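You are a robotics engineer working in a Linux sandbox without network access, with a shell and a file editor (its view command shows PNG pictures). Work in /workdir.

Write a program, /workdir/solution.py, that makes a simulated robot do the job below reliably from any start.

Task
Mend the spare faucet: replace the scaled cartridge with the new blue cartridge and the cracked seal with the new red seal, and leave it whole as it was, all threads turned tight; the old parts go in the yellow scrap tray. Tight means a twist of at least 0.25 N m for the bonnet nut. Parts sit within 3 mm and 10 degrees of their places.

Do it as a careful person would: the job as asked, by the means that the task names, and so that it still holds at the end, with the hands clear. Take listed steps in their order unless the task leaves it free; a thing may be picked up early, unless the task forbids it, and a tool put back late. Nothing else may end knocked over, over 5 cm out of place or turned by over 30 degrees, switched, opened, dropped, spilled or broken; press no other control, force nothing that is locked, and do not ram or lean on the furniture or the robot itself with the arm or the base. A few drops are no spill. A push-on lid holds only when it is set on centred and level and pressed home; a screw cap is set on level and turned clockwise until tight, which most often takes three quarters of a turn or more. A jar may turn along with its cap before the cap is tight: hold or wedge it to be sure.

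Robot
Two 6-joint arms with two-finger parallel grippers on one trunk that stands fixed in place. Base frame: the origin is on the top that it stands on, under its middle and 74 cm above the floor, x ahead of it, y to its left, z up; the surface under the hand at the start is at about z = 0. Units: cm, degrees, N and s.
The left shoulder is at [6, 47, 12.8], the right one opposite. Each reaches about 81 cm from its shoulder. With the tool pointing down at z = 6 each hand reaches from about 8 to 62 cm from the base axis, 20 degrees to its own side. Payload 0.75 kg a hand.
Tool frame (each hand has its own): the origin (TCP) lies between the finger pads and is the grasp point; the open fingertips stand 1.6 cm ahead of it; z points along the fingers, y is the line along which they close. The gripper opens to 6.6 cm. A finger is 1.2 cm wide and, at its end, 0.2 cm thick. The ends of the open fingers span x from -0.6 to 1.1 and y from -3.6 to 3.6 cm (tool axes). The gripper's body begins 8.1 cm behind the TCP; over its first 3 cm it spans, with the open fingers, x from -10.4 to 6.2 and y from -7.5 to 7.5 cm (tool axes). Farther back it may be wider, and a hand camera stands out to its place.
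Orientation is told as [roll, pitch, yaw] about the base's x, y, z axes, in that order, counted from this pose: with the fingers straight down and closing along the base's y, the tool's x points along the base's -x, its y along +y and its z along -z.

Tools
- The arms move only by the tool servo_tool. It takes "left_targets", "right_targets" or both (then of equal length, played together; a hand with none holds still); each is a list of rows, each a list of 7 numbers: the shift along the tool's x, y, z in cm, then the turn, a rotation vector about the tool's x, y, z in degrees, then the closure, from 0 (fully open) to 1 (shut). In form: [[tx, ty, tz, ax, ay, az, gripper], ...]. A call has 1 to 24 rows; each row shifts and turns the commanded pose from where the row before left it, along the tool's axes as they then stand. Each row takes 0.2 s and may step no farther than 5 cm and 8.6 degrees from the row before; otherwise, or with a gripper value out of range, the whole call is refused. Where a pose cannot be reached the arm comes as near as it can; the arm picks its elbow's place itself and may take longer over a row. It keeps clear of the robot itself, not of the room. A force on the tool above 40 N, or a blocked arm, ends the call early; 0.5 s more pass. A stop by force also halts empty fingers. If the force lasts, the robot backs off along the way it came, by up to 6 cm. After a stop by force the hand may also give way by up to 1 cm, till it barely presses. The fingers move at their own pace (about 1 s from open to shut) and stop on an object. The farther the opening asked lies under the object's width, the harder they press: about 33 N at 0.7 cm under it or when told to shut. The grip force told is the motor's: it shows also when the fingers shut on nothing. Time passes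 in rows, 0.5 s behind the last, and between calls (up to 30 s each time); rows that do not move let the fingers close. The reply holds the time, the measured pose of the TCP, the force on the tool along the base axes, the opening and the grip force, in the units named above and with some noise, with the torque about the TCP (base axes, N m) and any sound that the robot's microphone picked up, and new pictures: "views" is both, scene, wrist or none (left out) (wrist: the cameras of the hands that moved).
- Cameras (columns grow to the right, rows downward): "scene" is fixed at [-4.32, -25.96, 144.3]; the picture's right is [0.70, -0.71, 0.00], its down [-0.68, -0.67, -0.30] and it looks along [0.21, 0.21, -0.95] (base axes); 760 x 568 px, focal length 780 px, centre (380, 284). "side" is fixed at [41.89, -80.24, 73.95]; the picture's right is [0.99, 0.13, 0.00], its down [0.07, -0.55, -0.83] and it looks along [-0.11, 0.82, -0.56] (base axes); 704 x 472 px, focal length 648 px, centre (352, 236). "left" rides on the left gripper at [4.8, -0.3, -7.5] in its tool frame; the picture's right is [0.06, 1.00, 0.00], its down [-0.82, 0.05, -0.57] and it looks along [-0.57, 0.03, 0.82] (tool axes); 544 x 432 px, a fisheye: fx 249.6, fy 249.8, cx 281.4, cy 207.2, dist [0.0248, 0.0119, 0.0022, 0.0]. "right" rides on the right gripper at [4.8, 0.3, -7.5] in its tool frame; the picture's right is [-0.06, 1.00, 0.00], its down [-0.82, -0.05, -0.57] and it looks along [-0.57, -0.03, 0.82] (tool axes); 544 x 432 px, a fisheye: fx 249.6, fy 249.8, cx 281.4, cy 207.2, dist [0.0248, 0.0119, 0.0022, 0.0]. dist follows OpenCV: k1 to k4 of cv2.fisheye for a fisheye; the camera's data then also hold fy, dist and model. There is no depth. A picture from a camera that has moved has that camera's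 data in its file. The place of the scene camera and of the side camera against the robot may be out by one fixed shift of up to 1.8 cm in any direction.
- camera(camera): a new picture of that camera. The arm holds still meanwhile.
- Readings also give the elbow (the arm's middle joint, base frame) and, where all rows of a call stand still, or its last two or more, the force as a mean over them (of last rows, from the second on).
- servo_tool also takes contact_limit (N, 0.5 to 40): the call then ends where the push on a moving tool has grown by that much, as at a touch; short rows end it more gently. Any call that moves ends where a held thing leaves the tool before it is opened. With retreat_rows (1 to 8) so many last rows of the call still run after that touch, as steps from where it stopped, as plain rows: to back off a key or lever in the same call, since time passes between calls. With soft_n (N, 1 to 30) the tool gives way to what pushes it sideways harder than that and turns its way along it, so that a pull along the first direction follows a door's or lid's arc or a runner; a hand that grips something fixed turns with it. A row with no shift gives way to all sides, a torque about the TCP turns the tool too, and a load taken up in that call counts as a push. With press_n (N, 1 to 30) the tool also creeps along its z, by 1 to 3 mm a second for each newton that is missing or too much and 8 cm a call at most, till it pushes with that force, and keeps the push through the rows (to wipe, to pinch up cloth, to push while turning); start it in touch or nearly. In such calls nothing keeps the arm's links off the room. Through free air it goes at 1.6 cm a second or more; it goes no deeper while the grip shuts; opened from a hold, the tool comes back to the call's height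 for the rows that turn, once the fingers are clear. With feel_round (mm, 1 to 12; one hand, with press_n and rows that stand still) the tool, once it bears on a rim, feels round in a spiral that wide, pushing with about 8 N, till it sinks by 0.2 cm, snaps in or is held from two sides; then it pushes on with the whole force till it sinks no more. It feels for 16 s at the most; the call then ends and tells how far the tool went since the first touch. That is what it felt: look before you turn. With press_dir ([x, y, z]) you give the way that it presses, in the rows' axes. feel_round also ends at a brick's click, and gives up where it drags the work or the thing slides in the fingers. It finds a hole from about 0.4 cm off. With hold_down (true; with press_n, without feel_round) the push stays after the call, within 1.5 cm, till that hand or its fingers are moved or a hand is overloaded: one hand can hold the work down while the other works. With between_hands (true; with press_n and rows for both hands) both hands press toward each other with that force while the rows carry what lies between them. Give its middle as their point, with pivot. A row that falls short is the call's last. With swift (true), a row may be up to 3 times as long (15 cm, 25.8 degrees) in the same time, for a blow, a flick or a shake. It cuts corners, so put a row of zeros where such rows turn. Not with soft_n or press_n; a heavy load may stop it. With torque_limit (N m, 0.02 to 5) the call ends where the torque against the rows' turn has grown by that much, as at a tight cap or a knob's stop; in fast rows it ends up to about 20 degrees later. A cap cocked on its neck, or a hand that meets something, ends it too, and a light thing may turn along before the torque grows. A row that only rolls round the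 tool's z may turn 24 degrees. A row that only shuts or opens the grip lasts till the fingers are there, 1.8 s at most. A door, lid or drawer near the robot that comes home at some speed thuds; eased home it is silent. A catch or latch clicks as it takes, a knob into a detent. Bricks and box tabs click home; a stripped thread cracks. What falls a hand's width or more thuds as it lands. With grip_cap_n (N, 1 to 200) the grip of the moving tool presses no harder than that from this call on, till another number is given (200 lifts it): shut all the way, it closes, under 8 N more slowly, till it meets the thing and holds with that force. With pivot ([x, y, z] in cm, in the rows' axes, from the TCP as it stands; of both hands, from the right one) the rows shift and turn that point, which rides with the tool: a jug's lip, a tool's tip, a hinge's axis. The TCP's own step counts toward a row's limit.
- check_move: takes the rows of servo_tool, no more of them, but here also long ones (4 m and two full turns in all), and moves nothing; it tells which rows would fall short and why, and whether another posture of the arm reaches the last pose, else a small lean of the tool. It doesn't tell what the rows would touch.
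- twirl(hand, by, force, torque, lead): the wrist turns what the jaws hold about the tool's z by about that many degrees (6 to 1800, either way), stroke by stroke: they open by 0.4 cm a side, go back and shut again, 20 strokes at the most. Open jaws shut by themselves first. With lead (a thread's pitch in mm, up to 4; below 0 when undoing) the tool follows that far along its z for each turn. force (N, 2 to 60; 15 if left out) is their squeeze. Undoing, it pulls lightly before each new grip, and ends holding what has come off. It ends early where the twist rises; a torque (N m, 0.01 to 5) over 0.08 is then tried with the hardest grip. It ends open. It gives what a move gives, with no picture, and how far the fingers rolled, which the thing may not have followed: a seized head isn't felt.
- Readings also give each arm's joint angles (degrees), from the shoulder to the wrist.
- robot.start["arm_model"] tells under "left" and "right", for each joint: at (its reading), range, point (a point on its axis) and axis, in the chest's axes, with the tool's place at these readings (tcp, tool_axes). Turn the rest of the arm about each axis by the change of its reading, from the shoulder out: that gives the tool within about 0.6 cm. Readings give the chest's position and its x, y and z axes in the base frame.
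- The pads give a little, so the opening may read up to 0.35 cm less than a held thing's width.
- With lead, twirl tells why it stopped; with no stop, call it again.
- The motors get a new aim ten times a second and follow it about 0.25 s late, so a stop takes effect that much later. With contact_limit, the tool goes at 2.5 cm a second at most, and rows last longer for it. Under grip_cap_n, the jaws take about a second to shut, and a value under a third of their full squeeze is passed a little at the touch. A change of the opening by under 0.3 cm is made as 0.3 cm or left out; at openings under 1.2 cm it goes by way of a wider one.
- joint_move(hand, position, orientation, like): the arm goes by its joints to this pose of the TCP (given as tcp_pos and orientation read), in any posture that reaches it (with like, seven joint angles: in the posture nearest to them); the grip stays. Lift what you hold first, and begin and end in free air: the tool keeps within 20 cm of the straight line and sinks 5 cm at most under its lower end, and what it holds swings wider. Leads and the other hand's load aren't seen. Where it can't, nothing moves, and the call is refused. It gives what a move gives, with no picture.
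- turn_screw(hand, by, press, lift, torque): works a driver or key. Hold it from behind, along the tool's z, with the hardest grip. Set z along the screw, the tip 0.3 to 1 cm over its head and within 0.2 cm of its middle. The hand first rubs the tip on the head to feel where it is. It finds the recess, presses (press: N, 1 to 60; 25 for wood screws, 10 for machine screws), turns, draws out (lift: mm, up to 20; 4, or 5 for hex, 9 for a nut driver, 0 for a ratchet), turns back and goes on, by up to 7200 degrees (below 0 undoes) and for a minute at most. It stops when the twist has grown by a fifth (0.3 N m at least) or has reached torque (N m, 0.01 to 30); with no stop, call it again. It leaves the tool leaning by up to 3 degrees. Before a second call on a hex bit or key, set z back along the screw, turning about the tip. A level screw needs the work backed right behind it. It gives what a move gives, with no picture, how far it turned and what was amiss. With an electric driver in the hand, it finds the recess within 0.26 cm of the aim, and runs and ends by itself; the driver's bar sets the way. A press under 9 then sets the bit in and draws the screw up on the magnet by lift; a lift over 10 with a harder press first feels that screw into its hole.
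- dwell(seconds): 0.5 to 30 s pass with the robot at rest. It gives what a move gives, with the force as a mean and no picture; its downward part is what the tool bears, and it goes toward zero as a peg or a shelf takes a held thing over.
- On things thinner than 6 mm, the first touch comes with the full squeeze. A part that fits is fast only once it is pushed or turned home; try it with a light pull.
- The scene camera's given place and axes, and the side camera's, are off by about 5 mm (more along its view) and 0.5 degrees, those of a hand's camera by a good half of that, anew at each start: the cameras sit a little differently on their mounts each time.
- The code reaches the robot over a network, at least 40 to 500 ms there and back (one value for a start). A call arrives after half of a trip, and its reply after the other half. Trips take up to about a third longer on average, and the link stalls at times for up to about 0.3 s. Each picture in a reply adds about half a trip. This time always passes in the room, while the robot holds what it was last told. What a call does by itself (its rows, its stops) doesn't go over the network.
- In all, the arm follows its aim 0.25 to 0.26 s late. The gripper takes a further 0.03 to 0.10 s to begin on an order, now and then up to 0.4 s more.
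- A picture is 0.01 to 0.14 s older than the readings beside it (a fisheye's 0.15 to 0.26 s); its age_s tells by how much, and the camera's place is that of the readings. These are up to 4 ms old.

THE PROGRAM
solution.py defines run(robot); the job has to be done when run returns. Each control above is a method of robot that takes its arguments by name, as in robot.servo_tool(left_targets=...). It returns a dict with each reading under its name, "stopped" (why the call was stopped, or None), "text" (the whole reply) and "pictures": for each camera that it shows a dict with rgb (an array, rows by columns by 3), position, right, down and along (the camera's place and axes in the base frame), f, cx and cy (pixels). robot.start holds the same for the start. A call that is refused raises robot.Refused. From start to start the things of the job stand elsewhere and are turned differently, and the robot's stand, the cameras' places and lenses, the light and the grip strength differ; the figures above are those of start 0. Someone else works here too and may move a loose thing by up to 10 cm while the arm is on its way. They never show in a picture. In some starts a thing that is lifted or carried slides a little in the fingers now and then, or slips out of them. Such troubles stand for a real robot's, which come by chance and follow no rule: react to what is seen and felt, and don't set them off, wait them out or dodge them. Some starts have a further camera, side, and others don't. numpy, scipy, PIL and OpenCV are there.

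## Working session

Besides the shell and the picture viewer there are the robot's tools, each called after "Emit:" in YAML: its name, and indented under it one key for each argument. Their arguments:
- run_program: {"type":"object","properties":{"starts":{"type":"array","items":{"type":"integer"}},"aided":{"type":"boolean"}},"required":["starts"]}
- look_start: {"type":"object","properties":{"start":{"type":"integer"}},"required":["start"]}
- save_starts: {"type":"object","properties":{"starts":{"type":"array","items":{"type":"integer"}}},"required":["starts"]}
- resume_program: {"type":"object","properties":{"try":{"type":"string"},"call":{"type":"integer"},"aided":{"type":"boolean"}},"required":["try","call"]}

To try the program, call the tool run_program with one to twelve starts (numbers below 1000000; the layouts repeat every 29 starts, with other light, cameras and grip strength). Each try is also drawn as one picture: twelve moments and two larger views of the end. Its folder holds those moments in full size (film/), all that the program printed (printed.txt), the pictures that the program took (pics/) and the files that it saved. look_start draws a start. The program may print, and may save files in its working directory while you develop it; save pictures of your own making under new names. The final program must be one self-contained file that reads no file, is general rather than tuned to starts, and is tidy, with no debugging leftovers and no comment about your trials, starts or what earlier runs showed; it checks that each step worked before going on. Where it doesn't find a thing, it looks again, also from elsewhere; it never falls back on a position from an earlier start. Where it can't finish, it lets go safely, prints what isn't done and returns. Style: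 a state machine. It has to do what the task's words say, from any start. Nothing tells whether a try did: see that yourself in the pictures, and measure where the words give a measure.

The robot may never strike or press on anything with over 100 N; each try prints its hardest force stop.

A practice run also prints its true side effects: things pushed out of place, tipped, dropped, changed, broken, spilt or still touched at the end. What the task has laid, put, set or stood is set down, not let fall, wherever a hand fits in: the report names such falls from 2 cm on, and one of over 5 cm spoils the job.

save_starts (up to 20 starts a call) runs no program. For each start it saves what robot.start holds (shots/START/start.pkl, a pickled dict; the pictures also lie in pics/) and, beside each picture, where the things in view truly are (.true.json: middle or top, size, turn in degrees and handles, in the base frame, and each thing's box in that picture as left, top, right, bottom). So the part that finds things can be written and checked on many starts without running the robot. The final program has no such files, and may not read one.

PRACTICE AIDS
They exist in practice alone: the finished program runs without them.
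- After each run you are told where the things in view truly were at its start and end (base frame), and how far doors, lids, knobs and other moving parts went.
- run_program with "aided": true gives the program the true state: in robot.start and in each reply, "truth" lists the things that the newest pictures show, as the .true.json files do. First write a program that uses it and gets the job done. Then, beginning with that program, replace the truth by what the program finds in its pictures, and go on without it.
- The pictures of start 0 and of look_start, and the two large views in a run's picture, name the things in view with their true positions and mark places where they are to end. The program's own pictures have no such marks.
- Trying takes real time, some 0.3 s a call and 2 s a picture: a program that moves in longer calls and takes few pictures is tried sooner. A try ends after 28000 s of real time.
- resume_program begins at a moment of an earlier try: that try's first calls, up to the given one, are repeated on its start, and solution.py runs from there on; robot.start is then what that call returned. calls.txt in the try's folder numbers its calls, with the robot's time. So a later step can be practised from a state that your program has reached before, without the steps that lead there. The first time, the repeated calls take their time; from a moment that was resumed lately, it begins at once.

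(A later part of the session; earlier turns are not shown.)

```bash
cd /workdir; wc -l src/*.py; ls runs | tail -30
```

```text
  281 src/a_base.py
  143 src/b_solids.py
  147 src/c_board.py
  281 src/d_arm.py
  259 src/e_bench.py
  382 src/f_hand.py
  299 src/g_job.py
 1792 total
007_start6
007_start7
008_start0
008_start15
008_start17
008_start2
008_start20
008_start23
008_start26
008_start3
008_start4
008_start6
008_start8
008_start9
009_start0
009_start2
009_start3
009_start4
010_start0
010_start11
010_start13
010_start15
010_start16
010_start18
010_start2
010_start21
010_start28
010_start4
010_start8
010_start9
```

```bash
cd /workdir; cat src/f_hand.py
```

```text
# ---------------------------------------------------------------- handling the parts

def clearance(tool, opening, things):
    """How far the points stay from the hand, taken as boxes (x from, x to, half width, z from, z to),
    and how far its body stays from the board and from the leaflet that leans behind that."""
    half = opening / 2
    x0, x1, wide, z0, z1 = vec([-0.5, 1.0, half + 0.8, 0.6, 1.6], [-0.8, 1.2, half + 1.8, -0.9, 0.6],
                               [-1.5, 1.8, half + 3.0, -2.8, -0.9], [-2.5, 2.5, half + 4.2, -8.1, -2.8],
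                               [2.5, 6.4, 2.2, -8.1, -7.0], [-10.4, 6.2, 7.5, -18.0, -8.1]).T
    x, y, z = tool.local(things[level_length(things - tool.p) < 16]).T[..., None]
    gaps = np.maximum([np.maximum(x0 - x, x - x1), np.abs(y) - wide, np.maximum(z0 - z, z - z1)], 0)
    floor, wall = tool.place(HAND_CORNERS)[:, 2] - BOARD[4], BOARD[1] + 3 - tool.place(HAND_BODY) @ vec(1, 0, -0.35)
    return min(np.sqrt((gaps ** 2).sum(0).min(initial=99)), floor.min(), wall.min())


class Hand(Arm):
    """An arm that finds, takes, sets down and fits parts."""

    def lean(self):
        """How far the tool has to lean to reach over the faucet."""
        return float(np.clip(20 + 1.8 * (level_length(self.bench.faucet.p - self.shoulder()) - 55), 20, 36))

    def facing(self):
        return self.outward(self.bench.faucet.p) - self.bench.faucet.yaw

    def hover(self, tool):
        return next((tool.back(distance) for distance in (8.5, 6.5) if self.reaches(tool.back(distance))), tool.back(4.5))

    def choose(self, options, opening, but=None, merits=None, spare=4):
        """Each option is a list of tool poses. Returns the index of the one with the most room and the least twist
        among those that the arm can reach, or None."""
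        things = self.bench.obstacles(but)
        rooms = np.array([min(clearance(tool, opening, things) for tool in tools) for tools in options])
        twists = np.array([max(abs(self.twist(tool)) for tool in tools) for tools in options])
        ranks = np.minimum(rooms, 1.5) - 0.005 * twists + (0 if merits is None else np.array(merits))
        refusals = 0
        for k in np.argsort(-ranks):
            tools = options[k]
            if rooms[k] > 0.1 and refusals < 12 and all(self.reaches(tool.back(up), spare) for tool in tools for up in (0, 5)):
                if self.may_pass(self.route(tools[0].back(5)) + tools[:1]):
                    dbg("  chose", k, "of", len(options), "room %.1f twist %.0f" % (rooms[k], twists[k]))  # DEV
                    return k
                refusals += 1
        return None

    # ---- looking

    def overlook(self, p, distance, turn=0):
        """A view down onto a place."""
        tools = [Pose(vec(p[0], p[1], 2), attitude(self.outward(p) + turn + swing, lean)).back(distance + more)
                 for more in (0, 5, 10) for lean in (10, 25, 40) for swing in (0, -30, 30, -60, 60)]
        k = self.choose([[tool] for tool in tools], FULL_OPEN + 3, merits=-0.1 * np.arange(len(tools)))
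        if k is None:
            raise Trouble("the %s hand gets no view of %s" % (self.side, np.round(p[:2])))
        return self.travel(tools[k], look=True)

    def over_faucet(self):
        """A view of the faucet from close above."""
        tool = self.bench.axis() @ Pose(UP * 16, attitude(self.facing(), self.lean()))
        view = self.travel(tool.back(4), look=True)
        self.renew(view)
        return view

    def renew(self, view):
        """Sights the held part and the faucet."""
        if self.held:
            self.bench.sight_held(view, self)
        if not self.bench.sight_faucet(view, self.held.bulk(self.pose()) if self.held else Solid()):
            raise Trouble("the faucet is not seen where it was")

    def find(self, part):
        """Looks for a part where it was last, then round about from two sides, then over this hand's side of the bench."""
        bench, last = self.bench, [part.pose.place(part.middle)] if part.pose else []
        note("find " + part.name, self)  # DEV
        self.closure = 0.0
        if last and level_length(last[0] - bench.faucet.p) < 7:
            foot, share = bench.gauge(self.over_faucet(), part, part.seat, bench.top(), slack=3.0)
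            if share > 0.4:
                part.where, part.pose = "faucet", upright(z=foot)
                return
        if last and self.confirm(part, last[0]):
            return
        areas = [vec(x, y * self.sign, 0) for x, y in ((0, 18), (-14, 20), (-4, 34), (-14, 0), (8, 0), (0, -16))]
        for centre, turn in [(p, turn) for p in last for turn in (-40, 40)] + [(p, 0) for p in areas]:
            view = self.overlook(centre, 22, turn)
            leads = bench.tinted_spots([view], part) if part.new else []
            if any(self.confirm(part, lead) for lead in leads):
                return
            pose, share = bench.search(view, part, centre, 12)
            if share > 0.3 and self.confirm(part, pose.place(part.middle)):
                return
        raise Trouble("the %s is not to be found" % part.name)

    def confirm(self, part, p):
        pose, share = self.bench.search(self.overlook(p, 9 + part.height), part, p, 3)
        if share > 0.45:
            part.where, part.pose = "loose", pose
        return share > 0.45

    def find_tray(self):
        tray = self.bench.tray
        for centre, turn in [(tray.pose.p, turn) for turn in (0, 50) if tray.pose] + [(vec(x, 20, 0), 0) for x in (6, -6)]:
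            if self.bench.search_tray(self.overlook(centre, 19, turn)):
                return
        raise Trouble("the tray is not to be found")

    def find_lug(self, part):
        """Looks at a standing cartridge from two sides till its lug stands out, and turns the part's pose to it."""
        votes = {}
        for yaw in (0, 90):
            tools = [part.pose @ part.grasp(yaw + heading, lean).back(distance)
                     for distance in (3.5, 6) for lean in (25, 15) for heading in (90, 270)]
            k = self.choose([[tool] for tool in tools], part.opening, part, -0.3 * np.arange(len(tools)))
            if k is not None:
                self.closure = 1 - part.opening / FULL_OPEN
                view = self.travel(tools[k], look=True)
                self.sight(view, part)
                vote = self.bench.sight_lug(view, part.pose @ upright(yaw=yaw))
                votes[yaw + 180 * (vote < 0)] = abs(vote)
                if abs(vote) > 0.35:
                    break
        part.pose = part.pose @ upright(yaw=max(votes, key=votes.get, default=0))

    def sight(self, view, part):
        """Renews the place of a part that the hand is making for."""
        if part.where == "faucet":
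            self.renew(view)
        elif not self.bench.sight_loose(view, part):
            part.where = None
            raise Trouble("the %s is not where it was" % part.name)

    # ---- taking and setting down

    def off_ground(self, tool):
        """The pose, raised as far as it takes to keep the fingertips out of the ground."""
        tips = tool.place(FINGERTIPS * [1, 0, 1])
        return tool.plus(max(self.bench.ground(tips[0]) - tips[:, 2].min(), 0) * UP)

    def choose_grasp(self, part, grasps):
        """The best of the grasps for a loose part, or None."""
        tools = [self.off_ground(part.pose @ grasp) for grasp in grasps]
        k = self.choose([[tool] for tool in tools], part.opening, part)
        return None if k is None else part.pose.inverse() @ tools[k]

    def approach(self, part, grasp):
        """Brings the open hand to a grasp, sighting the part twice on the way."""
        self.closure = 1 - part.opening / FULL_OPEN
        self.sight(self.travel(self.hover(self.bench.pose_of(part) @ grasp), look=True), part)
        self.sight(self.move((self.bench.pose_of(part) @ grasp).back(2.8), look=True), part)
        self.move(self.bench.pose_of(part) @ grasp, step=1.0)
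        self.settle(self.bench.pose_of(part) @ grasp, 0.12)

    def seize(self, part, grasp, least, most):
        """Shuts the hand, which then holds the part if the width is within these bounds. Returns the width."""
        pose, nominal = self.bench.pose_of(part), grasp.inverse()
        shift = self.pose().local(pose.p) - nominal.p
        width = self.grip(0, grip_cap_n=part.squeeze)
        note("seized " + part.name, self)  # DEV
        if least < width < most:
            part.where, part.pose = "hand", nominal.plus(shift * [1, 0, 1])
            part.up, part.detour, part.wanted = pose.R[2], False, []
            self.held, self.held_width = part, width
        else:
            self.grip(part.opening)
        return width

    def take(self, part, grasp):
        if grasp is None:
            part.where = None
            raise Trouble("the %s hand cannot get at the %s" % (self.side, part.name))
        width = part.grip()[1]
        try:
            self.approach(part, grasp)
            self.seize(part, grasp, width - 0.6, width + 0.4)
        finally:
            if part.where == "loose":
                part.where = None
        if self.held is None:
            part.where, part.pose = None, self.bench.pose_of(part)
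            self.move(self.pose().back(4))
            raise Trouble("the %s was missed" % part.name)

    def peel(self, seal, cartridge):
        """Lifts a seal off the cartridge, which is just as wide. The leaning pads pinch its rim with their lower
        edges beyond its middle; so they pass the cartridge still farther out, where that is narrower."""
        bench, R = self.bench, attitude(self.facing(), max(self.lean(), 30))
        outward = rot_z(self.facing())[:, 0]
        grasp = Pose(0.58 * outward + seal.height * UP - R @ PAD_EDGE, R)
        self.approach(seal, grasp)
        for _ in range(6):
            self.renew(self.look())
            self.settle(bench.pose_of(seal) @ grasp, 0.08)
            stood, start = seal.pose, self.pose()
            width = self.seize(seal, grasp, 2.42, 2.87)
            if self.held is None:
                beyond = np.sqrt(max(2.95 ** 2 - width ** 2, 0)) / 2
                grasp = grasp.plus(np.clip(0.58 - beyond, -0.35, 0.35) * outward)
                continue
            for _ in range(3):
                if self.pose().p[2] < start.p[2] + 1.3:
                    self.nod(start.p[2] + 1.8 - self.pose().p[2])
            view = self.look()
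            bench.sight_held(view, self)
            foot, share = bench.gauge(view, cartridge, cartridge.seat, cartridge.seat + 1.8, seal.bulk(self.pose()))
            if foot - cartridge.seat < 0.5 * (self.pose().p[2] - start.p[2]) or share < 0.2:
                return self.pull_off()
            self.nod(start.p[2] - self.pose().p[2] - 0.2)
            self.release("faucet")
            seal.pose, grasp = stood, grasp.plus(0.12 * outward)
        raise Trouble("the %s does not come off alone" % seal.name)

    def carried(self):
        return self.pose() @ self.held.pose

    def raise_by(self, height, step=0.7):
        view = self.move(self.pose().plus(height * UP), step=step, look=True)
        self.bench.sight_held(view, self)
        return view

    def pull_off(self):
        """Draws the held part straight up off the faucet."""
        self.raise_by(self.bench.top() + 1.0 - self.carried().p[2])
        note("pulled off", self)  # DEV

    def release(self, where):
        """Opens the hand; the part stays on the faucet or loose."""
        part, pose, self.held = self.held, self.carried(), None
        part.where, part.pose = where, upright(z=self.bench.axis().local(pose.p)[2]) if where == "faucet" else pose
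        self.grip(part.opening)

    def choose_place(self, spots, grasps):
        """The best pose for the held part on one of the spots at which all these grasps can be made, or None."""
        part, bench = self.held, self.bench
        stance, things = part.stance(part.up), cKDTree(bench.obstacles()[:, :2])
        others = np.array([bench.faucet.p] + [other.pose.p for other in bench.at("loose")])
        places, merits = [], []
        for p in spots:
            for swing in range(-150, 151, 30):
                place = upright(*p, self.outward(p) + swing - (stance @ grasps[-1]).yaw) @ stance
                points = place.place(part.points)
                room = things.query(points[:, :2])[0].min()
                on_table = not inside(BOARD, points, -0.6).any()
                if room > 0.6 and (bench.in_tray(points).all() if bench.in_tray(p) else on_table or inside(BOARD, points, 0.3).all()):
                    places.append(place)
                    apart, far = level_length(others - p).min(), level_length(p - self.shoulder())
                    merits.append(0.5 * min(room, 2.0) + 0.04 * min(apart, 12) - 0.05 * max(far - 44, 0) - 2 * on_table)
        options = [[self.off_ground(place @ grasp) for grasp in grasps] for place in places]
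        k = self.choose(options, part.opening, merits=merits, spare=10) if places else None
        return None if k is None else places[k]

    def put(self, spots):
        """Sets the held part down on the best of the spots."""
        part, bench = self.held, self.bench
        grasp = part.pose.inverse()
        plans = [[grasp, wanted] for wanted in part.wanted] + [[grasp]]
        place = next(filter(None, (self.choose_place(spots, grasps) for grasps in plans)), None)
        if place is None:
            raise Trouble("there is no room to set the %s down" % part.name)
        view = self.travel(self.eased((place @ grasp).plus(7 * UP)), look=True)
        bench.sight_held(view, self)
        if bench.in_tray(place.p):
            place = bench.tray.pose.inverse() @ place
            if not bench.sight_loose(view, bench.tray):
                raise Trouble("the tray is not where it was")
            place = bench.tray.pose @ place
        bench.snags.append(place.place(part.middle))
        tool = self.off_ground(place @ part.pose.inverse())
        self.move(tool.plus(0.9 * UP), step=2.0)
        self.settle(tool.plus(0.9 * UP), 0.25, 0.4, tries=2)
        if self.sink(tool.plus(-0.4 * UP), 0.65) > 1.1:
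            raise Trouble("the %s does not come down on its spot" % part.name)
        note("down " + part.name, self)  # DEV
        bench.snags.pop()
        self.release("loose")
        part.pose = place.plus((part.pose.p - place.p) * [1, 1, 0])
        if not bench.sight_loose(self.move(self.pose().back(5), step=2.0, look=True), part, 0.3):
            part.where = None

    # ---- fitting

    def fitting(self, foot):
        """The tool's pose that holds the part upright on the faucet's axis, with its foot at this height."""
        held = self.held.pose.inverse()
        return self.bench.axis() @ upright(z=foot, yaw=0 if self.held.symmetry else self.facing() - held.yaw) @ held

    def foot(self):
        """The height of the held part's foot on the faucet, by a new view."""
        self.renew(self.look())
        return self.bench.axis().local(self.carried().p)[2]

    def centre(self, foot, tolerance):
        self.renew(self.move(self.fitting(foot), step=1.2, look=True))
        for _ in range(3):
            miss = self.bench.axis().local(self.carried().p)
            dbg("  centre", foot, miss)  # DEV
            if level_length(miss) < tolerance:
                break
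            self.settle(self.fitting(foot), 0.6 * tolerance, 0.2, tries=3)
            self.renew(self.look())

    def fit(self):
        """Lowers the held part onto the faucet till it has gone in."""
        part, clear = self.held, self.bench.top() + 0.7
        aside = self.fitting(clear + 0.5)
        self.renew(self.travel(aside.plus(4 * unit((self.shoulder() - aside.p) * [1, 1, 0])), look=True))
        for foot in np.arange(clear, part.entry + 1.0, -3.3):
            self.centre(foot, 0.2)
        self.centre(part.entry + 0.45, 0.08)
        self.nod(-1.25, touching=True, contact_limit=22)
        note("nodded " + part.name, self)  # DEV
        self.sink(self.fitting(part.sunk - 0.9))
        note("sunk " + part.name, self)  # DEV
        for options in (dict(force=8), dict(force=12, feel_round=4), None):
            if self.foot() < part.sunk:
                return
            if options:
                self.press(**options)
                note("pressed %s" % options, self)  # DEV
        raise Trouble("the %s does not go onto the faucet" % part.name)

    def tamp(self, part, opening, force):
        """Presses a part home from above with the fingertips. They give way outward under the load,
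        the less so the more upright they are."""
        spot = rot_z(self.facing()) @ vec(-0.007 * force, 0, part.pose.p[2] + part.height)

        def touching(lean, height):
            R = attitude(self.facing(), lean)
            return self.bench.axis() @ Pose(spot + height * UP - R @ TIP, R)

        lean = next((lean for lean in range(0, 36, 4) if self.reaches(touching(lean, 1.5), 6)), 36)
        self.renew(self.move(self.pose().at_height(touching(lean, 1.5).p[2]), touching(lean, 1.2), step=1.5, look=True))
        self.grip(opening, grip_cap_n=200)
        self.settle(touching(lean, 0.6), 0.12, 0.35)
        self.nod(touching(lean, -0.2).p[2] - self.pose().p[2], contact_limit=22)
        self.press(force)
        note("tamped %s %d" % (part.name, force), self)  # DEV
        self.move(self.eased(self.pose().plus((1.5 + force / 12) * UP)), step=0.7)
        note("unloaded", self)  # DEV
        self.closure = 0.0

    def seated(self, part):
        """Backs off, and tells whether the part shows at its seat."""
        foot, share = self.bench.gauge(self.over_faucet(), part, part.seat, part.sunk + 0.6)
        if share > 0.3:
            part.pose = upright(z=foot)
        return abs(foot - part.seat) < 0.25 if share > 0.3 else None

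    # ---- turning the nut

    def above_nut(self):
        """Poses from which the hand comes down round the nut, straightening as it goes."""
        return [self.bench.axis() @ Pose(UP * z, attitude(self.facing(), lean)) for z, lean in ((18.5, 15), (15.0, 4), (12.6, 0))]

    def enter_nut(self):
        self.closure = 1 - self.bench.nut.opening / FULL_OPEN
        self.renew(self.travel(self.above_nut()[0], look=True))
        self.move(*self.above_nut()[1:], step=1.5)

    def leave_nut(self):
        self.grip(self.bench.nut.opening)
        self.roll(0)
        self.move(*self.above_nut()[1::-1], step=1.5)

    def regrip_nut(self, angle):
        """Opens, rolls the wrist to the angle, centres it and grips anew; returns the height of the nut's foot."""
        nut = self.bench.nut
        if self.closure > 0.99:
            self.grip(nut.opening)
        if not self.roll(angle, look=True):
            raise Trouble("the hand does not roll freely round the nut")
        view = self.look(self.reply["pictures"][self.side])
        self.renew(view)
        foot, share = self.bench.gauge(view, nut, nut.pose.p[2], nut.pose.p[2])
        if share > 0.3:
            nut.pose = upright(z=foot)
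        self.settle(Pose(self.above_nut()[2].p, attitude(self.pose().yaw)), 0.1, 0.3, tries=2)
        if abs(self.grip(0, grip_cap_n=200) + 0.1 - nut.width) > 0.5:
            raise Trouble("the nut is not between the fingers")
        note("regripped", self)  # DEV
        return nut.pose.p[2]
```

```bash
cd /workdir; cat src/g_job.py
```

```text
# ---------------------------------------------------------------- the job as a state machine

class Job:
    """Each state is a method that returns the next one's name, or raises Trouble and is entered again."""
    STEPS = {"survey": "find the faucet", "lever_off": "take the lever off", "dome_off": "take the dome off",
             "undo_nut": "undo the bonnet nut", "nut_off": "take the nut off", "scrap_seal": "scrap the cracked seal",
             "scrap_cartridge": "scrap the scaled cartridge", "fit_cartridge": "fit the new cartridge",
             "fit_seal": "fit the new seal", "nut_on": "put the nut on", "tighten_nut": "tighten the nut",
             "dome_on": "put the dome on", "lever_on": "put the lever on", "check": "check the work"}
    STROKE = 165
    HANDY = (15, 0, -15, 30, -30)  # leans by which a part may be taken just to move it

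    def __init__(self, robot):
        self.robot, self.bench, self.hands, self.visits = robot, Bench(), {}, Counter()

    def use(self, side=None):
        """The hand on that side, or else the one nearer to the faucet; the other one withdraws."""
        left, right = (level_length(self.bench.faucet.p - self.hands[s].shoulder()) for s in ("left", "right"))
        side = side or ("right" if right < left - 4 else "left")
        self.hands["right" if side == "left" else "left"].rest()
        return self.hands[side]

    def survey(self):
        bench, pictures = self.bench, self.robot.start["pictures"]
        if self.visits["survey"] > 1:
            pictures = {name: self.robot.camera(camera=name)["pictures"][name] for name in pictures}
        fixed = [View(pictures[name]) for name in ("scene", "side") if name in pictures]
        frame, quality = find_board(fixed[0])
        if quality < 0.5 and len(fixed) > 1:
            frame, quality = find_board(fixed[1])
        dbg("board", frame.p, frame.yaw, quality)  # DEV
        self.hands = self.hands or {side: Hand(self.robot, side, frame, bench) for side in ("left", "right")}
        if quality < 0.4:
            for hand in self.hands.values():
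                hand.frame = upright(30)
                hand.rest()
            raise Trouble("the board with the faucet is not to be found")
        views = [view.posed(frame.inverse() @ view.pose) for view in fixed]
        for side, hand in self.hands.items():
            hand.frame = frame
            views.append(hand.look(pictures[side]))
        bench.search_tray(views[-2]) or bench.search_tray(views[0])
        for part in (bench.cartridge, bench.seal):
            part.pose = next((upright(*p) for p in bench.tinted_spots(views, part)), None)
        hand = self.use()
        if hand.side == "left":
            hand.find_tray()
        else:
            hand.find(bench.cartridge)
        return "lever_off"

    # ---- taking it apart

    def park(self, hand, part, heading):
        """Takes a part off the faucet and stands it on the board."""
        if part.where is None:
            hand.find(part)
        if part.where == "faucet":
            hand.take(part, part.grasp(heading, hand.lean()))
            hand.pull_off()
        if part.where == "hand":
            hand.put(self.bench.side_spots(hand.sign))

    def lever_off(self):
        self.park(self.use(), self.bench.lever, 0)
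        return "dome_off"

    def dome_off(self):
        hand = self.use()
        self.park(hand, self.bench.dome, hand.facing())
        return "undo_nut"

    def undo_nut(self):
        hand = self.use()
        hand.enter_nut()
        try:
            for _ in range(6 if self.visits["nut_off"] == 0 else 2):
                hand.regrip_nut(-self.STROKE)
                hand.roll(self.STROKE)
        finally:
            hand.leave_nut()
        return "nut_off"

    def nut_off(self):
        hand, nut = self.use(), self.bench.nut
        if nut.where == "faucet":
            hand.take(nut, nut.grasp(hand.facing(), hand.lean()))
            before = hand.foot()
            hand.renew(hand.raise_by(0.9, step=0.25))
            if hand.carried().p[2] - hand.bench.axis().p[2] < before + 0.3:
                hand.sink(hand.fitting(before))
                hand.release("faucet")
                return "undo_nut"
            hand.pull_off()
        self.park(hand, nut, hand.facing())
        return "scrap_seal"

    def scrap(self, hand, part):
        """Sees to it that a part which is off the faucet ends in the tray."""
        if part.where is None:
            hand.find(part)
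        if part.where == "loose" and not self.bench.in_tray(part.pose.place(part.middle), 0.8):
            hand.take(part, hand.choose_grasp(part, part.level_grasps(self.HANDY)))
            hand.raise_by(3.0)
        if part.where == "hand":
            hand.find_tray()
            hand.put(self.bench.tray_spots())
        if part.where is None:
            hand.find(part)
        if part.where != "loose" or not self.bench.in_tray(part.pose.place(part.middle), 0.8):
            raise Trouble("the %s is not seen in the tray" % part.name)

    def scrap_seal(self):
        hand, part = self.use("left"), self.bench.old_seal
        if part.where is None:
            hand.find(part)
        if part.where == "faucet":
            hand.peel(part, self.bench.old_cartridge)
        self.scrap(hand, part)
        return "scrap_cartridge"

    def scrap_cartridge(self):
        hand, part = self.use("left"), self.bench.old_cartridge
        if part.where is None:
            hand.find(part)
        if part.where == "faucet":
            hand.take(part, part.grasp(-90, hand.lean()))
            hand.pull_off()
        self.scrap(hand, part)
        return "fit_cartridge"

    # ---- building it up

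    def fetch(self, hand, part, grasps):
        """Lifts a loose part by one of the grasps, which count on it standing. Till one of them can be made, it is
        set down anew: turned up by a quarter if it has fallen over, or else where the hand gets at it."""
        for _ in range(6):
            if part.where == "hand" and part.detour:
                hand.put(self.bench.side_spots(hand.sign))
                if part.solid is CARTRIDGE and not part.wanted:
                    part.where = None
            if part.where is None:
                hand.find(part)
            if part.where != "loose":
                return
            fallen = part.pose.tilt > 45
            if part.solid is CARTRIDGE and not fallen:
                hand.find_lug(part)
            wanted = part.righting_grasps() if fallen else grasps
            grasp = hand.choose_grasp(part, wanted)
            if grasp is None:
                hand.take(part, hand.choose_grasp(part, part.level_grasps(self.HANDY)))
                part.detour, part.wanted = True, wanted[::len(wanted) // 6 + 1]
            else:
                hand.take(part, grasp)
                if fallen:
                    part.detour, part.up = True, unit(part.up * (part.up @ grasp.R[:, 2]) - grasp.R[:, 2])
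            hand.raise_by(3.0)
        raise Trouble("the %s cannot be got into the hand as it is needed" % part.name)

    def refit(self, hand, part, grasps):
        """Brings a part onto the faucet and lets it go there."""
        self.fetch(hand, part, grasps)
        if part.where == "faucet" and part.pose.p[2] > part.sunk:
            hand.take(part, part.grasp(grasps[0].yaw if part.symmetry else hand.facing(), hand.lean()))
            hand.pull_off()
        if part.where == "hand":
            hand.fit()
            hand.press(6)
            hand.release("faucet")

    def any_heading(self, hand, part):
        return [part.grasp(heading, hand.lean()) for heading in range(0, 360, 15)]

    def fit_cartridge(self):
        hand, part = self.use("right"), self.bench.cartridge
        grasp = part.grasp(90, hand.lean())
        if part.where == "hand" and not part.detour and self.visits["fit_cartridge"] % 2:
            part.detour, part.wanted = True, [grasp]
        self.refit(hand, part, [grasp])
        if hand.seated(part) is False:
            hand.tamp(part, 0, 15)
            if not hand.seated(part):
                raise Trouble("the new cartridge is not home")
        part.pose = upright(z=part.seat)
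        return "fit_seal"

    def fit_seal(self):
        hand, part = self.use("right"), self.bench.seal
        self.refit(hand, part, self.any_heading(hand, part))
        if not hand.seated(part):
            hand.tamp(part, 2.3, 12)
            if not hand.seated(part):
                part.where, part.pose = None, self.bench.pose_of(part)
                raise Trouble("the new seal is not home")
        part.pose = upright(z=part.seat)
        return "nut_on"

    def nut_on(self):
        hand = self.use()
        self.refit(hand, self.bench.nut, self.any_heading(hand, self.bench.nut))
        return "tighten_nut"

    def tighten_nut(self):
        hand, nut = self.use(), self.bench.nut
        hand.enter_nut()
        try:
            for stroke in range(9):
                foot = hand.regrip_nut(self.STROKE)
                if stroke % 3 == 2 and foot > nut.seat + 0.55:
                    hand.press(8)
                if hand.roll(-self.STROKE, pace=10, torque_limit=0.3):
                    continue
                note("stop", hand)  # DEV
                if foot > nut.seat + 0.35:
                    hand.roll(self.STROKE)
                    continue
                hand.regrip_nut(0)
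                if not hand.roll(-16, pace=1.5, torque_limit=0.33):
                    note("tight", hand)  # DEV
                    nut.pose = upright(z=nut.seat)
                    return "dome_on"
                note("not tight", hand)  # DEV
        finally:
            hand.leave_nut()
        raise Trouble("the nut does not get tight")

    def snap_on(self, hand, part, grasps, opening):
        """Fits a part and presses it till it snaps."""
        if part.where != "faucet":
            hand.heard = ""
        self.refit(hand, part, grasps)
        for force in (28, 30, 30):
            if "snap" not in hand.heard:
                hand.tamp(part, opening, force)
        if hand.seated(part) is False or "snap" not in hand.heard:
            raise Trouble("the %s does not snap home" % part.name)
        part.pose = upright(z=part.seat)

    def dome_on(self):
        hand = self.use()
        self.snap_on(hand, self.bench.dome, self.any_heading(hand, self.bench.dome), 2.9)
        return "lever_on"

    def lever_on(self):
        hand = self.use()
        self.snap_on(hand, self.bench.lever, [self.bench.lever.grasp(0, hand.lean())], 1.3)
        return "check"

    def check(self):
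        hand, bench = self.use("left"), self.bench
        for part in (bench.old_seal, bench.old_cartridge):
            if part.where == "loose":
                view = hand.overlook(part.pose.p, 14)
                if not bench.sight_loose(view, part):
                    part.where = None
                if not bench.sight_loose(view, bench.tray):
                    hand.find_tray()
            self.scrap(hand, part)
        hand.rest()
        return "done"

    # ---- after trouble

    def recover(self):
        for hand in self.hands.values():
            if hand.held is None and hand.closure > 0.99:
                hand.grip(min(max(hand.width, hand.held_width) + 1.4, FULL_OPEN))

    def give_up(self, state):
        """Sets down what the hands hold, on a free spot or else right below, and withdraws them."""
        for hand in self.hands.values():
            for step in (lambda: hand.held and hand.put(self.bench.side_spots(hand.sign)),
                         lambda: hand.held and hand.sink(hand.pose().at_height(2), 2.5),
                         lambda: hand.held and hand.release("loose"), hand.rest):
                try:
                    step()
                except (Trouble, self.robot.Refused) as trouble:
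                    print("while letting go:", trouble)
        names = list(self.STEPS)
        print("Not done:", "; ".join(self.STEPS[name] for name in names[names.index(state):]))


def run(robot):
    job, state = Job(robot), "survey"
    while state != "done":
        job.visits[state] += 1
        if job.visits[state] > 7:
            return job.give_up(state)
        try:
            entered(job, state)  # DEV
            job.recover()
            state = getattr(job, state)()
        except (Trouble, robot.Refused) as trouble:
            print("%s: %s" % (job.STEPS[state], trouble))
            dbg("TROUBLE", state, trouble)  # DEV
    print("The faucet is mended.")
```

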